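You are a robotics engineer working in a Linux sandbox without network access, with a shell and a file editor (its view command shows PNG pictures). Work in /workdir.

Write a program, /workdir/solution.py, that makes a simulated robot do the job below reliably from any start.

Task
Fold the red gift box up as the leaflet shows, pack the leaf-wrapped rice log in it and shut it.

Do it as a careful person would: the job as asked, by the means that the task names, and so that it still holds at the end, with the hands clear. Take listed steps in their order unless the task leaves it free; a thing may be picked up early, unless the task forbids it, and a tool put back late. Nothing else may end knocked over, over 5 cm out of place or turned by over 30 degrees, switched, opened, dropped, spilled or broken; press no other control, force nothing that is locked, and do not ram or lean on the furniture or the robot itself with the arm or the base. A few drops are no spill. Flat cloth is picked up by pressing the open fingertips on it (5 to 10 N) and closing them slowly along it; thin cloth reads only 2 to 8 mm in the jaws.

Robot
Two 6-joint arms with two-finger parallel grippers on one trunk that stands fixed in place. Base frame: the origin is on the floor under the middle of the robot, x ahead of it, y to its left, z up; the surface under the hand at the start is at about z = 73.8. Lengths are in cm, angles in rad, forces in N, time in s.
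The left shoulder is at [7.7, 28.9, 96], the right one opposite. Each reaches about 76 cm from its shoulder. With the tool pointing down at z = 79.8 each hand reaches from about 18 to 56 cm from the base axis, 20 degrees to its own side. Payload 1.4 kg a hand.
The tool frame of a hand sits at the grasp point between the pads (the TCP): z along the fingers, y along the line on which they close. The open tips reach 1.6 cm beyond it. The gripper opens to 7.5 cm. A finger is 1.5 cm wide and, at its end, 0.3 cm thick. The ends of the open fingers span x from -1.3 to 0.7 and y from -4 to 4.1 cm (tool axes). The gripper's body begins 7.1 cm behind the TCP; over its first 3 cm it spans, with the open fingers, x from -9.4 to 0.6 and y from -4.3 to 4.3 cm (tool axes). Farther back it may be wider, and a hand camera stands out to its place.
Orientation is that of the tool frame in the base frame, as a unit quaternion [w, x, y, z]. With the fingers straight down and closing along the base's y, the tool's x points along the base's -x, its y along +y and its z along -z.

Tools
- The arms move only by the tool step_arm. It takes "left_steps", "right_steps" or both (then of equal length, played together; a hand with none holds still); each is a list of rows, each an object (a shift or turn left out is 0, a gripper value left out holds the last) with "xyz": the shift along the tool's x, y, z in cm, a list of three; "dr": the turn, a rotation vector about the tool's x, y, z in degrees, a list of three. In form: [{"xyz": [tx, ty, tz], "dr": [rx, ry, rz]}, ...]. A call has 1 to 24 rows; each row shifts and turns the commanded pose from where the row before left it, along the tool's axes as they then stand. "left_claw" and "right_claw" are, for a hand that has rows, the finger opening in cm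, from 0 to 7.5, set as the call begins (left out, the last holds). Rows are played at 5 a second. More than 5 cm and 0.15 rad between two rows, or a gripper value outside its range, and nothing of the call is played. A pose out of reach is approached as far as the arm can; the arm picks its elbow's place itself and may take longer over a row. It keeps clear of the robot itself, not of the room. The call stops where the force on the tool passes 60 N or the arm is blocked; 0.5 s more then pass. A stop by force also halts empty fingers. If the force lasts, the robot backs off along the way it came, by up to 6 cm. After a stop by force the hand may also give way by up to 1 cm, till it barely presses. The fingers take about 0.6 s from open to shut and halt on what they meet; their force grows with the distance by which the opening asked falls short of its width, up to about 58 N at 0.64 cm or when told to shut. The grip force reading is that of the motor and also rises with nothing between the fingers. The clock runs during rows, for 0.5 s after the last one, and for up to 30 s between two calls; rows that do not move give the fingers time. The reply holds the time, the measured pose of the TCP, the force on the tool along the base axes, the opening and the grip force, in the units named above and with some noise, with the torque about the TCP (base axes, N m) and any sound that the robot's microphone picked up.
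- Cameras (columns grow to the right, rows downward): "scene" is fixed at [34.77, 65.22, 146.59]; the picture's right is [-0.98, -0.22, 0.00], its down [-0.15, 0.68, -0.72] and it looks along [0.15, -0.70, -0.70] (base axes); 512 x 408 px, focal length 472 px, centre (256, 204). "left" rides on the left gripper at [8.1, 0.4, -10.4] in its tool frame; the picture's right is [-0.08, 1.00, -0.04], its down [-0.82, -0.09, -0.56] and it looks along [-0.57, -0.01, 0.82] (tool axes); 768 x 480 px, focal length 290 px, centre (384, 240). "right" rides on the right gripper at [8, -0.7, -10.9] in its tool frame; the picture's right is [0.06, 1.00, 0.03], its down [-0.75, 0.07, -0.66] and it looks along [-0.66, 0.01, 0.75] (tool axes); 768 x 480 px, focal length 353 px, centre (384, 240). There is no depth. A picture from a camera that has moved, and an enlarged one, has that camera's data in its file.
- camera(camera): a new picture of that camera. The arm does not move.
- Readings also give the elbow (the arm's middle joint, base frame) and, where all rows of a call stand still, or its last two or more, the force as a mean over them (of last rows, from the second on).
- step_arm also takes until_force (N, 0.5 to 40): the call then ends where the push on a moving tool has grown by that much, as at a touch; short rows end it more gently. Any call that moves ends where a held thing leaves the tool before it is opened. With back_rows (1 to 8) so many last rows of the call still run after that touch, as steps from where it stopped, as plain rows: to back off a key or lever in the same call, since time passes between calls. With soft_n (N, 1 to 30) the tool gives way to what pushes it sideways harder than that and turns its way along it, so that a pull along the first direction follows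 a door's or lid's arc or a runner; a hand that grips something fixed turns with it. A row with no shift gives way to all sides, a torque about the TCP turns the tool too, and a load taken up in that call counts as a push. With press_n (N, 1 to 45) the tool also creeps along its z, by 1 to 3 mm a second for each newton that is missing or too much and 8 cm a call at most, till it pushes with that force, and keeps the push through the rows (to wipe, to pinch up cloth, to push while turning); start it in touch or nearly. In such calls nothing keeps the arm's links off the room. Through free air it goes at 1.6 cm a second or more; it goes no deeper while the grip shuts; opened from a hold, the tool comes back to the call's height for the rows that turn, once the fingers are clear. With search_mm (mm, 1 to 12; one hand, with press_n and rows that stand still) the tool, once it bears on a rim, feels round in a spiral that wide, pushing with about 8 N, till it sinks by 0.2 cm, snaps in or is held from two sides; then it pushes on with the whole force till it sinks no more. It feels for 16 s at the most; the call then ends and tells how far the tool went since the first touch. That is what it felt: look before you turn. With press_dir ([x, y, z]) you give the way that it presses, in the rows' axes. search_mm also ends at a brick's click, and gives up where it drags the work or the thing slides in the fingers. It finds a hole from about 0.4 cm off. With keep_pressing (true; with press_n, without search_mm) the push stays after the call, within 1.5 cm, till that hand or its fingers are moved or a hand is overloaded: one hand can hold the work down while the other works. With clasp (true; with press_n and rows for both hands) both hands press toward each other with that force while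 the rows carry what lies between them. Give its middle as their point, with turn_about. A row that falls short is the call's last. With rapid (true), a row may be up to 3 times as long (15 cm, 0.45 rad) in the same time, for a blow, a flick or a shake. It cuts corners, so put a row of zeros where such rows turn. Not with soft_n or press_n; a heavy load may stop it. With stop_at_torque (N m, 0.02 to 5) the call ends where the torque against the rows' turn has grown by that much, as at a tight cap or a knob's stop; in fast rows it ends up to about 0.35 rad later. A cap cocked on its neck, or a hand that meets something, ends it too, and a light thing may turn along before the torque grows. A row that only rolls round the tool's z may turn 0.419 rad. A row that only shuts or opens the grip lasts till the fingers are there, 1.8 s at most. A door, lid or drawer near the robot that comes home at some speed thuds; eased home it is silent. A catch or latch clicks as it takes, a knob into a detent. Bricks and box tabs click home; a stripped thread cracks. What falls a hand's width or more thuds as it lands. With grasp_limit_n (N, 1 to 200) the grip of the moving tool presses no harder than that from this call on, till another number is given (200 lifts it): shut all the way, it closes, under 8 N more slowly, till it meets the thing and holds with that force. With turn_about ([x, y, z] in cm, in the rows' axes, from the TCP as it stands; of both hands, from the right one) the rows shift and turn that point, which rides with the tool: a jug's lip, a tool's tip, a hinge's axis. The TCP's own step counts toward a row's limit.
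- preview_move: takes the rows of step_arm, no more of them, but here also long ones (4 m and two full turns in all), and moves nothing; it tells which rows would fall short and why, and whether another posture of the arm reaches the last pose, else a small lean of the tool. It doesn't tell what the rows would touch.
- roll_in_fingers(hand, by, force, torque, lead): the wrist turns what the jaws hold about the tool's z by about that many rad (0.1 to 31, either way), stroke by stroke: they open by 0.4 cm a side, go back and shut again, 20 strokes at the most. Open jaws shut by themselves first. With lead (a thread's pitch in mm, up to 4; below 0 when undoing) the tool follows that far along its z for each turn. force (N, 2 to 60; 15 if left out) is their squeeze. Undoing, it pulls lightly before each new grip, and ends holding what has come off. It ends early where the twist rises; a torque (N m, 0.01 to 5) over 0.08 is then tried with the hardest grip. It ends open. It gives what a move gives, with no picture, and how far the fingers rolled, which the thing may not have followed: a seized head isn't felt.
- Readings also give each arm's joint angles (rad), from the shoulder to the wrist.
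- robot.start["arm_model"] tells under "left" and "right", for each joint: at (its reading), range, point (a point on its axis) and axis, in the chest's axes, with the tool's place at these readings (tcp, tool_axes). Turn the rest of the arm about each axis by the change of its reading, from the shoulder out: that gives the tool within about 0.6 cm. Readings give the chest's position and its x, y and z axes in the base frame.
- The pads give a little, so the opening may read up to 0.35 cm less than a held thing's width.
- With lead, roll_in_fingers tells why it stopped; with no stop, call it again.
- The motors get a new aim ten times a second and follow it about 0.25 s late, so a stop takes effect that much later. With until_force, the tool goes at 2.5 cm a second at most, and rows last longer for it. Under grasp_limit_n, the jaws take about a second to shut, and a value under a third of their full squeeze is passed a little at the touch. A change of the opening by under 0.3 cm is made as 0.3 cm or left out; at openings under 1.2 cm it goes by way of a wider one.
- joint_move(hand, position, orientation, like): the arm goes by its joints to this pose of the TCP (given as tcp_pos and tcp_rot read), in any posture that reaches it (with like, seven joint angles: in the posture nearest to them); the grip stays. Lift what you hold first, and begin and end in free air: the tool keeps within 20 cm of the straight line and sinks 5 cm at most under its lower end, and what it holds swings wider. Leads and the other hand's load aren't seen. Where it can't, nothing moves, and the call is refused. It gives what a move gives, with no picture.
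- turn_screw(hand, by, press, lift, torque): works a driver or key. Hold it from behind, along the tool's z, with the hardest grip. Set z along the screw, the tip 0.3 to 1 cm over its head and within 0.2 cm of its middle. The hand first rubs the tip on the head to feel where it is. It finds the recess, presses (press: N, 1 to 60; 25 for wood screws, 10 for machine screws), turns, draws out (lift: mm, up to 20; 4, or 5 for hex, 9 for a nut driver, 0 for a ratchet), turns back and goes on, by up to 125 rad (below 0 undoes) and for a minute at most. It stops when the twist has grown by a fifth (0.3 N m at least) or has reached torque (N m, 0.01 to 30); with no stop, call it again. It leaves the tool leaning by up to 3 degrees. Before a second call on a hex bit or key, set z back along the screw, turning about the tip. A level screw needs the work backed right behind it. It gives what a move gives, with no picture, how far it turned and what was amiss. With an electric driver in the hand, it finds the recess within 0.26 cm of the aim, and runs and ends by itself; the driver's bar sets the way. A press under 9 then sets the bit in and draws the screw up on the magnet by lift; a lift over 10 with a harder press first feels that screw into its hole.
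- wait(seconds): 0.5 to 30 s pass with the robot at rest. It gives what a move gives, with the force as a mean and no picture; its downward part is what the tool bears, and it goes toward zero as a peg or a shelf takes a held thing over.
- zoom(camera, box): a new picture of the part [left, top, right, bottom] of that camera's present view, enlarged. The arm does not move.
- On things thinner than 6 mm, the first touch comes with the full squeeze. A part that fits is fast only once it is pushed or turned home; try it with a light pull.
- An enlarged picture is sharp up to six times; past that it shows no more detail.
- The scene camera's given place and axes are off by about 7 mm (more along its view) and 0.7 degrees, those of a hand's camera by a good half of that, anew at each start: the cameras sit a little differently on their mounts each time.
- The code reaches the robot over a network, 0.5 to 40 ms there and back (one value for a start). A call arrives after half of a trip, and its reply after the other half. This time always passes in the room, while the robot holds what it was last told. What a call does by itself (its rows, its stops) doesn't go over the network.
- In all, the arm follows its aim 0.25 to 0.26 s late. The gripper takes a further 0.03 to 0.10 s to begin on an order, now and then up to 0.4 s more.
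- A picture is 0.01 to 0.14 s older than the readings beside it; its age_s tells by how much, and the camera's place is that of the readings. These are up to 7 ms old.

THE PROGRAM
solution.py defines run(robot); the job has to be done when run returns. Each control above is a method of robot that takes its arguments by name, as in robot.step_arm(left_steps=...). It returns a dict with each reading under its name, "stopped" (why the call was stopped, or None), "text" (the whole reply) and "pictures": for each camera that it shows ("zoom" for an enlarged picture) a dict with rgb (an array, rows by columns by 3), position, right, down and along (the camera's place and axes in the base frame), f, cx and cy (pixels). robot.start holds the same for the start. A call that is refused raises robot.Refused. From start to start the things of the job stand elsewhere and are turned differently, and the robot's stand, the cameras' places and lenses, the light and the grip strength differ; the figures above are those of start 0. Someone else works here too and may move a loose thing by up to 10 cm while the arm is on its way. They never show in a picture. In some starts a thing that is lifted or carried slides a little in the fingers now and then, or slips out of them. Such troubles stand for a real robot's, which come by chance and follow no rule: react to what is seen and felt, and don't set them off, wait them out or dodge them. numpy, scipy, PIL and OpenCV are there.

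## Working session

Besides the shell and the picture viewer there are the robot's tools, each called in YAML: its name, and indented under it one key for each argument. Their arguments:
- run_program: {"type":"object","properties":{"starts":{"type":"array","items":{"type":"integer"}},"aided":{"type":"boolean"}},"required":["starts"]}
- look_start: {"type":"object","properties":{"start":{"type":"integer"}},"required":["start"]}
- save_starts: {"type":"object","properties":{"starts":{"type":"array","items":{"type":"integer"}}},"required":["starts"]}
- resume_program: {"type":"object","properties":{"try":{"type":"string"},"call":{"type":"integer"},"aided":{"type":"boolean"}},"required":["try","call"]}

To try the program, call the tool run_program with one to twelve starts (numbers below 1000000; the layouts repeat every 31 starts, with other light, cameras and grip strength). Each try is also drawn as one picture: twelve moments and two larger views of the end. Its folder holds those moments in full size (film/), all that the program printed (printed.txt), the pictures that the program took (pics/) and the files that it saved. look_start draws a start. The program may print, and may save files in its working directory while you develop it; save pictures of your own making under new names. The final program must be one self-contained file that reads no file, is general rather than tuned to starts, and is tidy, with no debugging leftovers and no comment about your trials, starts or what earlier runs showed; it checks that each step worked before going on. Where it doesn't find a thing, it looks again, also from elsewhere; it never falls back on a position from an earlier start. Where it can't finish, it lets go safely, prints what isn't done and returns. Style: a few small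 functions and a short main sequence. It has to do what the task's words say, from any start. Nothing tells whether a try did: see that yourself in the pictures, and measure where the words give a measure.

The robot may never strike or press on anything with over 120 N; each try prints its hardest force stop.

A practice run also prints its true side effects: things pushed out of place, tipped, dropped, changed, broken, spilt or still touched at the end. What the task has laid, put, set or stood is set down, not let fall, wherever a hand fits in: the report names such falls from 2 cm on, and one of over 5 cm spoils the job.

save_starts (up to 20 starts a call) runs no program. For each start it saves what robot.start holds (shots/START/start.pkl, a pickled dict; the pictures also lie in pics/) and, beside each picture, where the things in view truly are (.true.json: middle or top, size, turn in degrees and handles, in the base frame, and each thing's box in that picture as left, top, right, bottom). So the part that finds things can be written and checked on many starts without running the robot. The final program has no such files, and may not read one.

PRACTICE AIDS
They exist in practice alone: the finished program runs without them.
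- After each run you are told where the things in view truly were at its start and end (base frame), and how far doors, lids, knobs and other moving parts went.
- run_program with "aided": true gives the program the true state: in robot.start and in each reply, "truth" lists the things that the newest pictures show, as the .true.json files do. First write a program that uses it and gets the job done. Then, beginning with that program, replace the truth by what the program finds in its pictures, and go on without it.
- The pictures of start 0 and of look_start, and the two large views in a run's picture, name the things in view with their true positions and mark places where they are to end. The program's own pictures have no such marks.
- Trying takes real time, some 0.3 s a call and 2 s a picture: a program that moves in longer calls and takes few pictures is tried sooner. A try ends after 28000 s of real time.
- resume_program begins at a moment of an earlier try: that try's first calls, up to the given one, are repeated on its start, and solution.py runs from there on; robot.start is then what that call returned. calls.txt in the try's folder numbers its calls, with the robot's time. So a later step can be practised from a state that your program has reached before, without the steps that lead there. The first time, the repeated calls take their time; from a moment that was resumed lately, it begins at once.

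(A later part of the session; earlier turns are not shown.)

run_program:
  starts: [29,7,20,9,26,28,30,39]
  aided: true

```text
start 29: the program ran to its end; ended at 1273 s after 749 calls; force stops 0; side effects: none; picture: runs/108_start29/film.png
truly, at the start (base frame, cm): red gift box middle [42.2, -1.0, 73.3], turned 4.0 degrees; leaf-wrapped rice log middle [72.3, -10.6, 75.4], turned -101.0 degrees; red gift box inside top [42.2, -0.6, 73.4], turned 4.0 degrees; red gift box left front ear middle [31.7, -9.4, 73.3], turned to -0.0 degrees (shut 90.0, open 0.0); red gift box front wall middle [42.7, -8.9, 73.3], turned to -0.0 degrees (shut 90.0, open 0.0); red gift box left lid wing middle [30.9, 14.2, 73.3], turned to -0.0 degrees (shut 90.0, open 0.0); red gift box left back ear middle [30.7, 6.1, 73.3], turned to -0.0 degrees (shut 90.0, open 0.0); red gift box lid middle [41.2, 14.8, 73.3], turned to -0.0 degrees (shut 90.0, open 0.0); red gift box back wall middle [41.7, 7.0, 73.3], turned to 0.0 degrees (shut 90.0, open 0.0); red gift box left outer wall middle [30.3, -1.7, 73.3], turned to 0.0 degrees (shut 90.0, open 0.0); red gift box left wall top middle [27.2, -1.9, 73.3], turned to -0.0 degrees (shut 90.0, open 0.0); red gift box tuck flap middle [40.7, 22.3, 73.3], turned to 0.0 degrees (shut 90.0, open 0.0); red gift box right front ear middle [53.7, -8.1, 73.3], turned to -0.0 degrees (shut 90.0, open 0.0); red gift box left inner wall middle [24.2, -2.1, 73.3], turned to -0.0 degrees (shut 90.0, open 0.0); red gift box right lid wing middle [51.6, 15.5, 73.3], turned to -0.0 degrees (shut 90.0, open 0.0); filter chamber middle [46.4, -46.2, 75.8], turned -132.0 degrees
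truly, at the end (base frame, cm): red gift box left wall top middle [41.3, 11.9, 79.0], turned to 93.0 degrees (shut 90.0, open 0.0); red gift box left outer wall middle [41.3, 12.1, 76.2], turned to 89.5 degrees (shut 90.0, open 0.0); red gift box left lid wing middle [41.3, 11.0, 76.7], turned to 96.5 degrees (shut 90.0, open 0.0); red gift box left inner wall middle [41.3, 11.6, 76.2], turned to 86.2 degrees (shut 90.0, open 0.0); red gift box right wall top middle [41.6, -5.9, 79.0], turned to 94.5 degrees (shut 90.0, open 0.0); red gift box right outer wall middle [41.6, -6.1, 76.2], turned to 89.6 degrees (shut 90.0, open 0.0); red gift box lid middle [41.4, 3.0, 78.8], turned to 91.1 degrees (shut 90.0, open 0.0); red gift box right lid wing middle [41.6, -5.1, 76.7], turned to 94.7 degrees (shut 90.0, open 0.0); red gift box right inner wall middle [41.6, -5.6, 76.2], turned to 84.7 degrees (shut 90.0, open 0.0); red gift box front wall middle [36.3, 2.9, 76.1], turned to 89.1 degrees (shut 90.0, open 0.0); red gift box tuck flap middle [36.5, 2.9, 76.0], turned to 88.5 degrees (shut 90.0, open 0.0); glass with sweet milk middle [30.7, -52.2, 77.3], turned -72.0 degrees; filter chamber middle [46.4, -46.2, 75.8], turned -132.0 degrees; red gift box back wall middle [46.5, 3.1, 76.2], turned to 91.3 degrees (shut 90.0, open 0.0); filter plate middle [55.7, -48.6, 74.2], turned -130.0 degrees
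truly, parts that move: red gift box left front ear turns from 90 (shut) to 0 (open) degrees: -0 at the start, -20.2 to 172 on the way, 89.6 at the end; red gift box front wall turns from 90 (shut) to 0 (open) degrees: -0 at the start, -0 to 146.5 on the way, 89.1 at the end; red gift box left lid wing turns from 90 (shut) to 0 (open) degrees: -0 at the start, -0 to 167.4 on the way, 96.5 at the end; red gift box left back ear turns from 90 (shut) to 0 (open) degrees: -0 at the start, -11.6 to 168.4 on the way, 89.5 at the end; red gift box lid turns from 90 (shut) to 0 (open) degrees: -0 at the start, -52.2 to 91.1 on the way, 91.1 at the end; red gift box back wall turns from 90 (shut) to 0 (open) degrees: 0 at the start, -0.3 to 146.2 on the way, 91.3 at the end; red gift box left outer wall turns from 90 (shut) to 0 (open) degrees: 0 at the start, -0.1 to 90.6 on the way, 89.5 at the end; red gift box left wall top turns from 90 (shut) to 0 (open) degrees: -0 at the start, -0 to 101.7 on the way, 93 at the end

start 7: the program ran to its end; ended at 1604 s after 918 calls; force stops 0; side effects: none; picture: runs/108_start7/film.png
truly, at the start (base frame, cm): red gift box middle [57.2, 23.4, 75.1], turned 79.0 degrees; leaf-wrapped rice log middle [67.1, -1.6, 77.2], turned 101.0 degrees; red gift box inside top [56.8, 23.4, 75.2], turned 79.0 degrees; glass with sweet milk middle [45.4, -50.0, 79.2], turned -34.0 degrees; red gift box tuck flap middle [34.3, 27.9, 75.1], turned to 0.0 degrees (shut 90.0, open 0.0); red gift box left lid wing middle [39.5, 16.3, 75.1], turned to -0.0 degrees (shut 90.0, open 0.0); red gift box lid middle [41.7, 26.5, 75.1], turned to -0.0 degrees (shut 90.0, open 0.0); red gift box back wall middle [49.4, 24.9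, 75.1], turned to -0.0 degrees (shut 90.0, open 0.0); filter chamber middle [53.3, -37.3, 77.7], turned -35.0 degrees; red gift box left back ear middle [47.4, 14.0, 75.1], turned to -0.0 degrees (shut 90.0, open 0.0); red gift box right lid wing middle [43.6, 36.6, 75.1], turned to -0.0 degrees (shut 90.0, open 0.0); red gift box right back ear middle [51.7, 35.7, 75.1], turned to -0.0 degrees (shut 90.0, open 0.0); red gift box left outer wall middle [54.8, 11.6, 75.1], turned to 0.0 degrees (shut 90.0, open 0.0); red gift box left wall top middle [54.2, 8.6, 75.1], turned to -0.0 degrees (shut 90.0, open 0.0); red gift box left inner wall middle [53.6, 5.7, 75.1], turned to -0.0 degrees (shut 90.0, open 0.0); red gift box right outer wall middle [59.5, 35.1, 75.1], turned to -0.0 degrees (shut 90.0, open 0.0)
truly, at the end (base frame, cm): red gift box middle [42.5, 3.4, 75.0], turned -88.0 degrees; red gift box left wall top middle [42.2, 12.2, 80.7], turned to 91.8 degrees (shut 90.0, open 0.0); red gift box left outer wall middle [42.2, 12.5, 77.9], turned to 89.5 degrees (shut 90.0, open 0.0); red gift box left lid wing middle [42.2, 11.3, 78.4], turned to 98.7 degrees (shut 90.0, open 0.0); red gift box left inner wall middle [42.2, 12.0, 78.0], turned to 87.4 degrees (shut 90.0, open 0.0); red gift box right wall top middle [42.8, -5.5, 80.7], turned to 93.2 degrees (shut 90.0, open 0.0); red gift box front wall middle [37.4, 3.2, 77.9], turned to 89.1 degrees (shut 90.0, open 0.0); red gift box lid middle [42.5, 3.4, 80.5], turned to 91.1 degrees (shut 90.0, open 0.0); red gift box tuck flap middle [37.6, 3.2, 77.8], turned to 88.5 degrees (shut 90.0, open 0.0); red gift box right outer wall middle [42.8, -5.7, 77.9], turned to 89.6 degrees (shut 90.0, open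 0.0); red gift box right lid wing middle [42.8, -5.0, 78.4], turned to 87.8 degrees (shut 90.0, open 0.0); red gift box right inner wall middle [42.8, -5.3, 77.9], turned to 87.2 degrees (shut 90.0, open 0.0); filter chamber middle [53.3, -37.3, 77.7], turned -35.0 degrees; glass with sweet milk middle [45.4, -50.0, 79.2], turned -34.0 degrees; red gift box back wall middle [47.5, 3.5, 77.9], turned to 91.3 degrees (shut 90.0, open 0.0)
truly, parts that move: red gift box tuck flap turns from 90 (shut) to 0 (open) degrees: 0 at the start, 0 to 114.3 on the way, 88.5 at the end; red gift box left lid wing turns from 90 (shut) to 0 (open) degrees: -0 at the start, -0 to 170.7 on the way, 98.7 at the end; red gift box lid turns from 90 (shut) to 0 (open) degrees: -0 at the start, -53.2 to 91.1 on the way, 91.1 at the end; red gift box back wall turns from 90 (shut) to 0 (open) degrees: -0 at the start, -0.3 to 145.5 on the way, 91.3 at the end; red gift box left back ear turns from 90 (shut) to 0 (open) degrees: -0 at the start, -10.2 to 162.3 on the way, 89.5 at the end; red gift box right lid wing turns from 90 (shut) to 0 (open) degrees: -0 at the start, -0 to 166 on the way, 87.8 at the end; red gift box right back ear turns from 90 (shut) to 0 (open) degrees: -0 at the start, -10.2 to 167.3 on the way, 89.5 at the end; red gift box left outer wall turns from 90 (shut) to 0 (open) degrees: 0 at the start, -3 to 90.5 on the way, 89.5 at the end

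start 20: the program ran to its end; ended at 1275 s after 780 calls; force stops 0; side effects: none; picture: runs/108_start20/film.png
truly, at the start (base frame, cm): red gift box middle [42.4, 15.8, 74.8], turned -119.0 degrees; leaf-wrapped rice log middle [57.2, -12.5, 76.9], turned -154.0 degrees; red gift box inside top [42.7, 15.6, 74.9], turned -119.0 degrees; glass with sweet milk middle [29.7, -47.6, 78.8], turned -42.0 degrees; filter chamber middle [35.6, -34.4, 77.3], turned -39.0 degrees; red gift box front wall middle [35.5, 19.7, 74.8], turned to -0.0 degrees (shut 90.0, open 0.0); red gift box left front ear middle [41.0, 29.2, 74.8], turned to -0.0 degrees (shut 90.0, open 0.0); red gift box right front ear middle [30.2, 10.0, 74.8], turned to -0.0 degrees (shut 90.0, open 0.0); filter plate middle [46.8, -46.9, 75.7], turned -144.0 degrees; red gift box left outer wall middle [48.2, 26.2, 74.8], turned to -0.0 degrees (shut 90.0, open 0.0); red gift box left wall top middle [49.7, 28.9, 74.8], turned to -0.0 degrees (shut 90.0, open 0.0); red gift box right outer wall middle [36.5, 5.4, 74.8], turned to -0.0 degrees (shut 90.0, open 0.0); red gift box left inner wall middle [51.2, 31.5, 74.8], turned to -0.0 degrees (shut 90.0, open 0.0); red gift box right wall top middle [35.0, 2.7, 74.8], turned to -0.0 degrees (shut 90.0, open 0.0); red gift box back wall middle [49.3, 11.9, 74.8], turned to -0.0 degrees (shut 90.0, open 0.0); red gift box left back ear middle [54.6, 21.6, 74.8], turned to -0.0 degrees (shut 90.0, open 0.0)
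truly, at the end (base frame, cm): filter chamber middle [35.6, -34.4, 77.3], turned -39.0 degrees; red gift box left wall top middle [41.6, 12.4, 80.4], turned to 94.3 degrees (shut 90.0, open 0.0); red gift box left outer wall middle [41.6, 12.6, 77.6], turned to 89.5 degrees (shut 90.0, open 0.0); red gift box left lid wing middle [41.5, 11.5, 78.1], turned to 96.6 degrees (shut 90.0, open 0.0); red gift box left inner wall middle [41.6, 12.1, 77.6], turned to 84.9 degrees (shut 90.0, open 0.0); red gift box right wall top middle [41.2, -5.4, 80.4], turned to 95.1 degrees (shut 90.0, open 0.0); glass with sweet milk middle [29.7, -47.6, 78.8], turned -42.0 degrees; red gift box lid middle [41.4, 3.5, 80.2], turned to 91.1 degrees (shut 90.0, open 0.0); red gift box front wall middle [36.2, 3.6, 77.6], turned to 89.1 degrees (shut 90.0, open 0.0); red gift box tuck flap middle [36.4, 3.6, 77.5], turned to 88.5 degrees (shut 90.0, open 0.0); red gift box right outer wall middle [41.2, -5.6, 77.6], turned to 89.6 degrees (shut 90.0, open 0.0); red gift box right lid wing middle [41.1, -4.6, 78.1], turned to 94.5 degrees (shut 90.0, open 0.0); red gift box right inner wall middle [41.2, -5.1, 77.6], turned to 84.2 degrees (shut 90.0, open 0.0); red gift box back wall middle [46.4, 3.4, 77.6], turned to 91.3 degrees (shut 90.0, open 0.0); filter plate middle [46.8, -46.9, 75.7], turned -144.0 degrees
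truly, parts that move: red gift box front wall turns from 90 (shut) to 0 (open) degrees: -0 at the start, -0 to 147.6 on the way, 89.1 at the end; red gift box left front ear turns from 90 (shut) to 0 (open) degrees: -0 at the start, -23.3 to 172 on the way, 89.5 at the end; red gift box right front ear turns from 90 (shut) to 0 (open) degrees: -0 at the start, -23.3 to 172 on the way, 89.5 at the end; red gift box left outer wall turns from 90 (shut) to 0 (open) degrees: -0 at the start, -0.2 to 90.6 on the way, 89.5 at the end; red gift box left wall top turns from 90 (shut) to 0 (open) degrees: -0 at the start, -1.5 to 101 on the way, 94.3 at the end; red gift box right outer wall turns from 90 (shut) to 0 (open) degrees: -0 at the start, -1.5 to 90.5 on the way, 89.6 at the end; red gift box left inner wall turns from 90 (shut) to 0 (open) degrees: -0 at the start, -0.2 to 107 on the way, 84.9 at the end; red gift box right wall top turns from 90 (shut) to 0 (open) degrees: -0 at the start, -4.8 to 101.3 on the way, 95.1 at the end

start 9: the program ran to its end; ended at 1402 s after 832 calls; force stops 0; side effects: none; picture: runs/108_start9/film.png
truly, at the start (base frame, cm): red gift box middle [34.0, 15.9, 75.0], turned -149.0 degrees; leaf-wrapped rice log middle [39.8, -15.7, 77.1], turned 148.0 degrees; red gift box inside top [34.2, 15.6, 75.1], turned -149.0 degrees; filter chamber middle [34.9, -42.4, 77.5], turned -50.0 degrees; red gift box front wall middle [29.9, 22.7, 75.0], turned to -0.0 degrees (shut 90.0, open 0.0); red gift box left front ear middle [39.4, 28.3, 75.0], turned to -0.0 degrees (shut 90.0, open 0.0); red gift box left outer wall middle [44.2, 22.1, 75.0], turned to -0.0 degrees (shut 90.0, open 0.0); red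 gift box back wall middle [38.1, 9.1, 75.0], turned to -0.1 degrees (shut 90.0, open 0.0); glass with sweet milk middle [29.9, -57.3, 78.9], turned -107.0 degrees; red gift box left wall top middle [46.8, 23.7, 75.0], turned to -0.0 degrees (shut 90.0, open 0.0); red gift box right front ear middle [20.5, 16.8, 75.0], turned to -0.0 degrees (shut 90.0, open 0.0); red gift box right outer wall middle [23.8, 9.7, 75.0], turned to -0.0 degrees (shut 90.0, open 0.0); red gift box left back ear middle [47.5, 15.0, 75.1], turned to -0.0 degrees (shut 90.0, open 0.0); red gift box left inner wall middle [49.4, 25.3, 75.0], turned to -0.0 degrees (shut 90.0, open 0.0); red gift box right back ear middle [28.6, 3.5, 75.0], turned to -0.0 degrees (shut 90.0, open 0.0); red gift box right wall top middle [21.1, 8.1, 75.0], turned to -0.0 degrees (shut 90.0, open 0.0)
truly, at the end (base frame, cm): red gift box middle [40.7, 3.5, 75.0], turned -92.0 degrees; red gift box left wall top middle [41.0, 12.4, 80.7], turned to 91.9 degrees (shut 90.0, open 0.0); red gift box left outer wall middle [41.0, 12.6, 77.9], turned to 89.5 degrees (shut 90.0, open 0.0); red gift box left lid wing middle [40.9, 11.5, 78.4], turned to 97.9 degrees (shut 90.0, open 0.0); red gift box left inner wall middle [41.0, 12.1, 77.9], turned to 87.3 degrees (shut 90.0, open 0.0); filter chamber middle [34.9, -42.4, 77.5], turned -50.0 degrees; red gift box right wall top middle [40.4, -5.4, 80.7], turned to 92.9 degrees (shut 90.0, open 0.0); red gift box right outer wall middle [40.4, -5.6, 77.9], turned to 89.5 degrees (shut 90.0, open 0.0); red gift box lid middle [40.7, 3.5, 80.5], turned to 91.1 degrees (shut 90.0, open 0.0); red gift box front wall middle [35.5, 3.7, 77.8], turned to 89.2 degrees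 (shut 90.0, open 0.0); red gift box right lid wing middle [40.4, -4.6, 78.4], turned to 94.9 degrees (shut 90.0, open 0.0); red gift box right inner wall middle [40.4, -5.1, 77.9], turned to 86.4 degrees (shut 90.0, open 0.0); red gift box tuck flap middle [35.7, 3.7, 77.8], turned to 88.4 degrees (shut 90.0, open 0.0); red gift box back wall middle [45.7, 3.3, 77.9], turned to 91.3 degrees (shut 90.0, open 0.0); glass with sweet milk middle [29.9, -57.3, 78.9], turned -107.0 degrees; filter plate middle [50.2, -50.9, 75.9], turned -88.0 degrees
truly, parts that move: red gift box front wall turns from 90 (shut) to 0 (open) degrees: -0 at the start, -0 to 148.9 on the way, 89.2 at the end; red gift box left front ear turns from 90 (shut) to 0 (open) degrees: -0 at the start, -26.9 to 172 on the way, 89.6 at the end; red gift box left outer wall turns from 90 (shut) to 0 (open) degrees: -0 at the start, -1.5 to 90.6 on the way, 89.5 at the end; red gift box back wall turns from 90 (shut) to 0 (open) degrees: -0.1 at the start, -1.1 to 146.3 on the way, 91.3 at the end; red gift box left wall top turns from 90 (shut) to 0 (open) degrees: -0 at the start, -4.2 to 94.6 on the way, 91.9 at the end; red gift box right front ear turns from 90 (shut) to 0 (open) degrees: -0 at the start, -26.9 to 172 on the way, 89.5 at the end; red gift box right outer wall turns from 90 (shut) to 0 (open) degrees: -0 at the start, -1 to 90.5 on the way, 89.5 at the end; red gift box left back ear turns from 90 (shut) to 0 (open) degrees: -0 at the start, -11.5 to 169.5 on the way, 89.5 at the end

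start 26: the program ran to its end; ended at 1342 s after 766 calls; force stops 0; side effects: none; picture: runs/108_start26/film.png
truly, at the start (base frame, cm): red gift box middle [43.8, 4.2, 74.3], turned 41.0 degrees; leaf-wrapped rice log middle [53.8, -23.6, 76.4], turned 16.0 degrees; red gift box inside top [43.5, 4.5, 74.4], turned 41.0 degrees; red gift box lid middle [33.5, 16.2, 74.3], turned to -0.0 degrees (shut 90.0, open 0.0); red gift box left lid wing middle [25.6, 9.5, 74.3], turned to -0.0 degrees (shut 90.0, open 0.0); red gift box tuck flap middle [28.6, 21.9, 74.3], turned to 0.0 degrees (shut 90.0, open 0.0); red gift box back wall middle [38.6, 10.2, 74.3], turned to 0.0 degrees (shut 90.0, open 0.0); red gift box left back ear middle [30.3, 2.9, 74.3], turned to -0.0 degrees (shut 90.0, open 0.0); red gift box right lid wing middle [41.3, 23.0, 74.3], turned to -0.0 degrees (shut 90.0, open 0.0); red gift box right back ear middle [47.1, 17.3, 74.3], turned to -0.0 degrees (shut 90.0, open 0.0); red gift box left outer wall middle [34.7, -3.6, 74.3], turned to 0.0 degrees (shut 90.0, open 0.0); glass with sweet milk middle [41.5, -53.3, 78.4], turned -96.0 degrees; red gift box left wall top middle [32.4, -5.6, 74.3], turned to -0.0 degrees (shut 90.0, open 0.0); red gift box left inner wall middle [30.1, -7.6, 74.3], turned to -0.0 degrees (shut 90.0, open 0.0); red gift box right outer wall middle [52.9, 12.0, 74.3], turned to 0.0 degrees (shut 90.0, open 0.0); red gift box front wall middle [48.9, -1.8, 74.3], turned to -0.0 degrees (shut 90.0, open 0.0)
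truly, at the end (base frame, cm): red gift box left wall top middle [42.4, 11.7, 80.0], turned to 92.4 degrees (shut 90.0, open 0.0); red gift box left outer wall middle [42.4, 12.0, 77.2], turned to 89.5 degrees (shut 90.0, open 0.0); red gift box left lid wing middle [42.4, 10.9, 77.7], turned to 94.6 degrees (shut 90.0, open 0.0); red gift box left inner wall middle [42.4, 11.4, 77.2], turned to 86.8 degrees (shut 90.0, open 0.0); red gift box right wall top middle [42.6, -6.0, 80.0], turned to 93.1 degrees (shut 90.0, open 0.0); red gift box right outer wall middle [42.6, -6.2, 77.2], turned to 89.5 degrees (shut 90.0, open 0.0); red gift box right lid wing middle [42.5, -5.2, 77.7], turned to 96.4 degrees (shut 90.0, open 0.0); red gift box right inner wall middle [42.6, -5.7, 77.2], turned to 86.2 degrees (shut 90.0, open 0.0); red gift box lid middle [42.5, 2.9, 79.8], turned to 91.1 degrees (shut 90.0, open 0.0); red gift box front wall middle [37.4, 2.8, 77.1], turned to 89.1 degrees (shut 90.0, open 0.0); red gift box tuck flap middle [37.6, 2.8, 77.0], turned to 88.5 degrees (shut 90.0, open 0.0); filter chamber middle [49.5, -42.0, 76.9], turned -50.0 degrees; red gift box back wall middle [47.5, 2.9, 77.2], turned to 91.3 degrees (shut 90.0, open 0.0); glass with sweet milk middle [41.5, -53.3, 78.4], turned -96.0 degrees; filter plate middle [55.0, -49.7, 75.3], turned -91.0 degrees
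truly, parts that move: red gift box lid turns from 90 (shut) to 0 (open) degrees: -0 at the start, -51.6 to 91.1 on the way, 91.1 at the end; red gift box left lid wing turns from 90 (shut) to 0 (open) degrees: -0 at the start, -0 to 163.5 on the way, 94.6 at the end; red gift box tuck flap turns from 90 (shut) to 0 (open) degrees: 0 at the start, 0 to 122.3 on the way, 88.5 at the end; red gift box back wall turns from 90 (shut) to 0 (open) degrees: 0 at the start, -0.7 to 147.7 on the way, 91.3 at the end; red gift box left back ear turns from 90 (shut) to 0 (open) degrees: -0 at the start, -14.7 to 171.5 on the way, 89.5 at the end; red gift box right lid wing turns from 90 (shut) to 0 (open) degrees: -0 at the start, -0 to 166.3 on the way, 96.4 at the end; red gift box right back ear turns from 90 (shut) to 0 (open) degrees: -0 at the start, -14.7 to 166.5 on the way, 89.5 at the end; red gift box left outer wall turns from 90 (shut) to 0 (open) degrees: 0 at the start, -0.1 to 90.7 on the way, 89.5 at the end

start 28: the program ran to its end; ended at 1218 s after 716 calls; force stops 0; side effects: rice log broken; picture: runs/108_start28/film.png
truly, at the start (base frame, cm): red gift box middle [48.3, 23.0, 73.4], turned -18.0 degrees; leaf-wrapped rice log middle [39.6, -4.3, 75.4], turned 89.0 degrees; red gift box inside top [48.4, 23.4, 73.5], turned -18.0 degrees; filter chamber middle [40.1, -32.5, 75.9], turned -71.0 degrees; glass with sweet milk middle [42.0, -47.8, 77.4], turned -147.0 degrees; red gift box left inner wall middle [31.1, 28.6, 73.4], turned to -0.0 degrees (shut 90.0, open 0.0); red gift box left wall top middle [34.0, 27.7, 73.4], turned to -0.0 degrees (shut 90.0, open 0.0); red gift box left outer wall middle [36.9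, 26.7, 73.4], turned to -0.0 degrees (shut 90.0, open 0.0); red gift box left front ear middle [35.4, 19.0, 73.4], turned to -0.0 degrees (shut 90.0, open 0.0); red gift box left back ear middle [40.2, 33.8, 73.4], turned to -0.0 degrees (shut 90.0, open 0.0); red gift box front wall middle [45.8, 15.5, 73.4], turned to -0.0 degrees (shut 90.0, open 0.0); red gift box left lid wing middle [43.4, 41.3, 73.4], turned to -0.0 degrees (shut 90.0, open 0.0); red gift box back wall middle [50.8, 30.6, 73.4], turned to -0.0 degrees (shut 90.0, open 0.0); filter plate middle [59.9, -43.2, 74.3], turned -72.0 degrees; red gift box lid middle [53.2, 38.0, 73.4], turned to -0.0 degrees (shut 90.0, open 0.0); coffee serving tray middle [47.5, -65.6, 74.4], turned -90.0 degrees
truly, at the end (base frame, cm): red gift box left wall top middle [42.5, 13.4, 79.0], turned to 94.3 degrees (shut 90.0, open 0.0); filter chamber middle [40.1, -32.5, 75.9], turned -71.0 degrees; red gift box left outer wall middle [42.5, 13.6, 76.2], turned to 89.5 degrees (shut 90.0, open 0.0); red gift box left lid wing middle [42.4, 12.5, 76.7], turned to 96.6 degrees (shut 90.0, open 0.0); red gift box left inner wall middle [42.5, 13.1, 76.2], turned to 84.9 degrees (shut 90.0, open 0.0); red gift box front wall middle [37.1, 4.6, 76.2], turned to 89.2 degrees (shut 90.0, open 0.0); red gift box right wall top middle [42.1, -4.4, 79.0], turned to 94.9 degrees (shut 90.0, open 0.0); red gift box lid middle [42.3, 4.5, 78.8], turned to 91.2 degrees (shut 90.0, open 0.0); red gift box tuck flap middle [37.3, 4.6, 76.1], turned to 88.4 degrees (shut 90.0, open 0.0); red gift box right outer wall middle [42.1, -4.6, 76.2], turned to 89.6 degrees (shut 90.0, open 0.0); red gift box right lid wing middle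 [42.1, -3.6, 76.7], turned to 95.4 degrees (shut 90.0, open 0.0); red gift box right inner wall middle [42.1, -4.1, 76.2], turned to 84.3 degrees (shut 90.0, open 0.0); glass with sweet milk middle [42.0, -47.8, 77.4], turned -147.0 degrees; red gift box back wall middle [47.3, 4.4, 76.2], turned to 91.2 degrees (shut 90.0, open 0.0)
truly, parts that move: red gift box left inner wall turns from 90 (shut) to 0 (open) degrees: -0 at the start, -0 to 107 on the way, 84.9 at the end; red gift box left wall top turns from 90 (shut) to 0 (open) degrees: -0 at the start, -3.2 to 102.7 on the way, 94.3 at the end; red gift box left outer wall turns from 90 (shut) to 0 (open) degrees: -0 at the start, -0.7 to 90.7 on the way, 89.5 at the end; red gift box left front ear turns from 90 (shut) to 0 (open) degrees: -0 at the start, -21.8 to 172 on the way, 89.4 at the end; red gift box left back ear turns from 90 (shut) to 0 (open) degrees: -0 at the start, -12 to 171 on the way, 89.5 at the end; red gift box front wall turns from 90 (shut) to 0 (open) degrees: -0 at the start, -0 to 147.1 on the way, 89.2 at the end; red gift box left lid wing turns from 90 (shut) to 0 (open) degrees: -0 at the start, -0 to 168.2 on the way, 96.6 at the end; red gift box back wall turns from 90 (shut) to 0 (open) degrees: -0 at the start, -0.1 to 146.4 on the way, 91.2 at the end

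start 30: the program ran to its end; ended at 1096 s after 666 calls; force stops 0; side effects: none; picture: runs/108_start30/film.png
truly, at the start (base frame, cm): red gift box middle [41.6, 17.1, 74.3], turned -4.0 degrees; leaf-wrapped rice log middle [53.1, -7.7, 76.4], turned 142.0 degrees; red gift box inside top [41.6, 17.5, 74.4], turned -4.0 degrees; glass with sweet milk middle [33.6, -48.9, 78.0], turned -86.0 degrees; red gift box left back ear middle [31.0, 25.5, 74.3], turned to -0.0 degrees (shut 90.0, open 0.0); filter chamber middle [38.3, -37.7, 76.7], turned -58.0 degrees; red gift box left lid wing middle [32.2, 33.6, 74.3], turned to -0.0 degrees (shut 90.0, open 0.0); red gift box left outer wall middle [29.6, 17.8, 74.3], turned to 0.0 degrees (shut 90.0, open 0.0); red gift box left wall top middle [26.6, 18.0, 74.3], turned to -0.0 degrees (shut 90.0, open 0.0); red gift box left inner wall middle [23.6, 18.2, 74.3], turned to -0.0 degrees (shut 90.0, open 0.0); red gift box back wall middle [42.1, 25.0, 74.3], turned to 0.0 degrees (shut 90.0, open 0.0); red gift box lid middle [42.5, 32.8, 74.3], turned to -0.0 degrees (shut 90.0, open 0.0); red gift box left front ear middle [30.1, 10.0, 74.3], turned to -0.0 degrees (shut 90.0, open 0.0); red gift box tuck flap middle [43.0, 40.3, 74.3], turned to 0.0 degrees (shut 90.0, open 0.0); filter plate middle [49.5, -45.6, 75.1], turned -55.0 degrees; red gift box front wall middle [41.1, 9.2, 74.3], turned to -0.0 degrees (shut 90.0, open 0.0)
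truly, at the end (base frame, cm): red gift box middle [39.6, 3.2, 74.3], turned -89.0 degrees; red gift box left wall top middle [39.4, 12.1, 80.0], turned to 93.7 degrees (shut 90.0, open 0.0); red gift box left outer wall middle [39.4, 12.3, 77.1], turned to 89.5 degrees (shut 90.0, open 0.0); filter chamber middle [38.3, -37.7, 76.7], turned -58.0 degrees; red gift box left lid wing middle [39.4, 11.1, 77.7], turned to 98.1 degrees (shut 90.0, open 0.0); red gift box left inner wall middle [39.4, 11.8, 77.2], turned to 85.5 degrees (shut 90.0, open 0.0); red gift box right wall top middle [39.8, -5.7, 80.0], turned to 94.5 degrees (shut 90.0, open 0.0); red gift box right outer wall middle [39.8, -5.9, 77.1], turned to 89.5 degrees (shut 90.0, open 0.0); red gift box right lid wing middle [39.7, -4.9, 77.7], turned to 95.3 degrees (shut 90.0, open 0.0); red gift box right inner wall middle [39.8, -5.4, 77.2], turned to 84.8 degrees (shut 90.0, open 0.0); red gift box lid middle [39.6, 3.2, 79.8], turned to 91.2 degrees (shut 90.0, open 0.0); red gift box front wall middle [34.4, 3.1, 77.1], turned to 89.2 degrees (shut 90.0, open 0.0); red gift box tuck flap middle [34.6, 3.1, 77.0], turned to 88.4 degrees (shut 90.0, open 0.0); glass with sweet milk middle [33.6, -48.9, 78.0], turned -86.0 degrees; red gift box back wall middle [44.6, 3.3, 77.1], turned to 91.2 degrees (shut 90.0, open 0.0); filter plate middle [49.5, -45.6, 75.1], turned -55.0 degrees
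truly, parts that move: red gift box left back ear turns from 90 (shut) to 0 (open) degrees: -0 at the start, -14.2 to 167.9 on the way, 89.5 at the end; red gift box left lid wing turns from 90 (shut) to 0 (open) degrees: -0 at the start, -0 to 169.7 on the way, 98.1 at the end; red gift box left outer wall turns from 90 (shut) to 0 (open) degrees: 0 at the start, -0.1 to 90.6 on the way, 89.5 at the end; red gift box left wall top turns from 90 (shut) to 0 (open) degrees: -0 at the start, -0 to 95.3 on the way, 93.7 at the end; red gift box left inner wall turns from 90 (shut) to 0 (open) degrees: -0 at the start, -0 to 106.4 on the way, 85.5 at the end; red gift box back wall turns from 90 (shut) to 0 (open) degrees: 0 at the start, -0.1 to 147.5 on the way, 91.2 at the end; red gift box lid turns from 90 (shut) to 0 (open) degrees: -0 at the start, -52.8 to 91.2 on the way, 91.2 at the end; red gift box left front ear turns from 90 (shut) to 0 (open) degrees: -0 at the start, -27.7 to 172 on the way, 89.5 at the end

start 39: the program ran to its end; ended at 1659 s after 932 calls; force stops 0; side effects: none; picture: runs/108_start39/film.png
truly, at the start (base frame, cm): red gift box middle [33.5, 9.3, 74.0], turned -85.0 degrees; leaf-wrapped rice log middle [54.9, -6.5, 76.1], turned -104.0 degrees; red gift box inside top [33.9, 9.3, 74.1], turned -85.0 degrees; glass with sweet milk middle [38.2, -46.9, 77.9], turned -87.0 degrees; red gift box left front ear middle [24.7, 19.6, 74.0], turned to -0.0 degrees (shut 90.0, open 0.0); red gift box left outer wall middle [32.4, 21.2, 74.0], turned to -0.0 degrees (shut 90.0, open 0.0); filter chamber middle [40.9, -37.7, 76.5], turned -86.0 degrees; red gift box left wall top middle [32.1, 24.2,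 74.0], turned to -0.0 degrees (shut 90.0, open 0.0); red gift box front wall middle [25.6, 8.6, 74.0], turned to 0.0 degrees (shut 90.0, open 0.0); red gift box left inner wall middle [31.9, 27.2, 74.0], turned to -0.0 degrees (shut 90.0, open 0.0); red gift box left back ear middle [40.2, 21.0, 74.0], turned to 0.0 degrees (shut 90.0, open 0.0); red gift box back wall middle [41.4, 10.0, 74.0], turned to -0.0 degrees (shut 90.0, open 0.0); red gift box right front ear middle [26.7, -2.4, 74.0], turned to -0.0 degrees (shut 90.0, open 0.0); red gift box left lid wing middle [48.4, 21.0, 74.0], turned to 0.0 degrees (shut 90.0, open 0.0); red gift box right outer wall middle [34.5, -2.6, 74.0], turned to -0.0 degrees (shut 90.0, open 0.0); red gift box lid middle [49.2, 10.7, 74.0], turned to -0.0 degrees (shut 90.0, open 0.0)
truly, at the end (base frame, cm): red gift box middle [41.3, 3.8, 74.0], turned -92.0 degrees; red gift box left wall top middle [41.7, 12.7, 79.7], turned to 90.1 degrees (shut 90.0, open 0.0); red gift box left outer wall middle [41.7, 12.9, 76.9], turned to 89.5 degrees (shut 90.0, open 0.0); red gift box left lid wing middle [41.6, 11.8, 77.4], turned to 98.6 degrees (shut 90.0, open 0.0); filter chamber middle [40.9, -37.7, 76.5], turned -86.0 degrees; red gift box left inner wall middle [41.6, 12.4, 76.9], turned to 89.1 degrees (shut 90.0, open 0.0); red gift box right wall top middle [41.0, -5.0, 79.7], turned to 91.9 degrees (shut 90.0, open 0.0); red gift box lid middle [41.3, 3.8, 79.5], turned to 91.1 degrees (shut 90.0, open 0.0); red gift box front wall middle [36.2, 4.0, 76.8], turned to 89.2 degrees (shut 90.0, open 0.0); red gift box tuck flap middle [36.4, 4.0, 76.8], turned to 88.5 degrees (shut 90.0, open 0.0); red gift box right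 outer wall middle [41.0, -5.3, 76.9], turned to 89.5 degrees (shut 90.0, open 0.0); glass with sweet milk middle [38.2, -46.9, 77.9], turned -87.0 degrees; red gift box right lid wing middle [41.0, -4.3, 77.4], turned to 94.2 degrees (shut 90.0, open 0.0); red gift box right inner wall middle [41.0, -4.8, 76.9], turned to 87.4 degrees (shut 90.0, open 0.0); red gift box back wall middle [46.4, 3.6, 76.9], turned to 91.2 degrees (shut 90.0, open 0.0); filter plate middle [52.2, -42.5, 74.9], turned -86.0 degrees
truly, parts that move: red gift box left front ear turns from 90 (shut) to 0 (open) degrees: -0 at the start, -26.8 to 172 on the way, 89.5 at the end; red gift box left outer wall turns from 90 (shut) to 0 (open) degrees: -0 at the start, -0.9 to 90.6 on the way, 89.5 at the end; red gift box left wall top turns from 90 (shut) to 0 (open) degrees: -0 at the start, -3.2 to 92.3 on the way, 90.1 at the end; red gift box front wall turns from 90 (shut) to 0 (open) degrees: 0 at the start, 0 to 148.8 on the way, 89.2 at the end; red gift box left inner wall turns from 90 (shut) to 0 (open) degrees: -0 at the start, -0.5 to 131.5 on the way, 89.1 at the end; red gift box left back ear turns from 90 (shut) to 0 (open) degrees: 0 at the start, -6.4 to 165.1 on the way, 89.5 at the end; red gift box back wall turns from 90 (shut) to 0 (open) degrees: -0 at the start, -1 to 144.5 on the way, 91.2 at the end; red gift box right front ear turns from 90 (shut) to 0 (open) degrees: -0 at the start, -26.8 to 172 on the way, 89.8 at the end
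```

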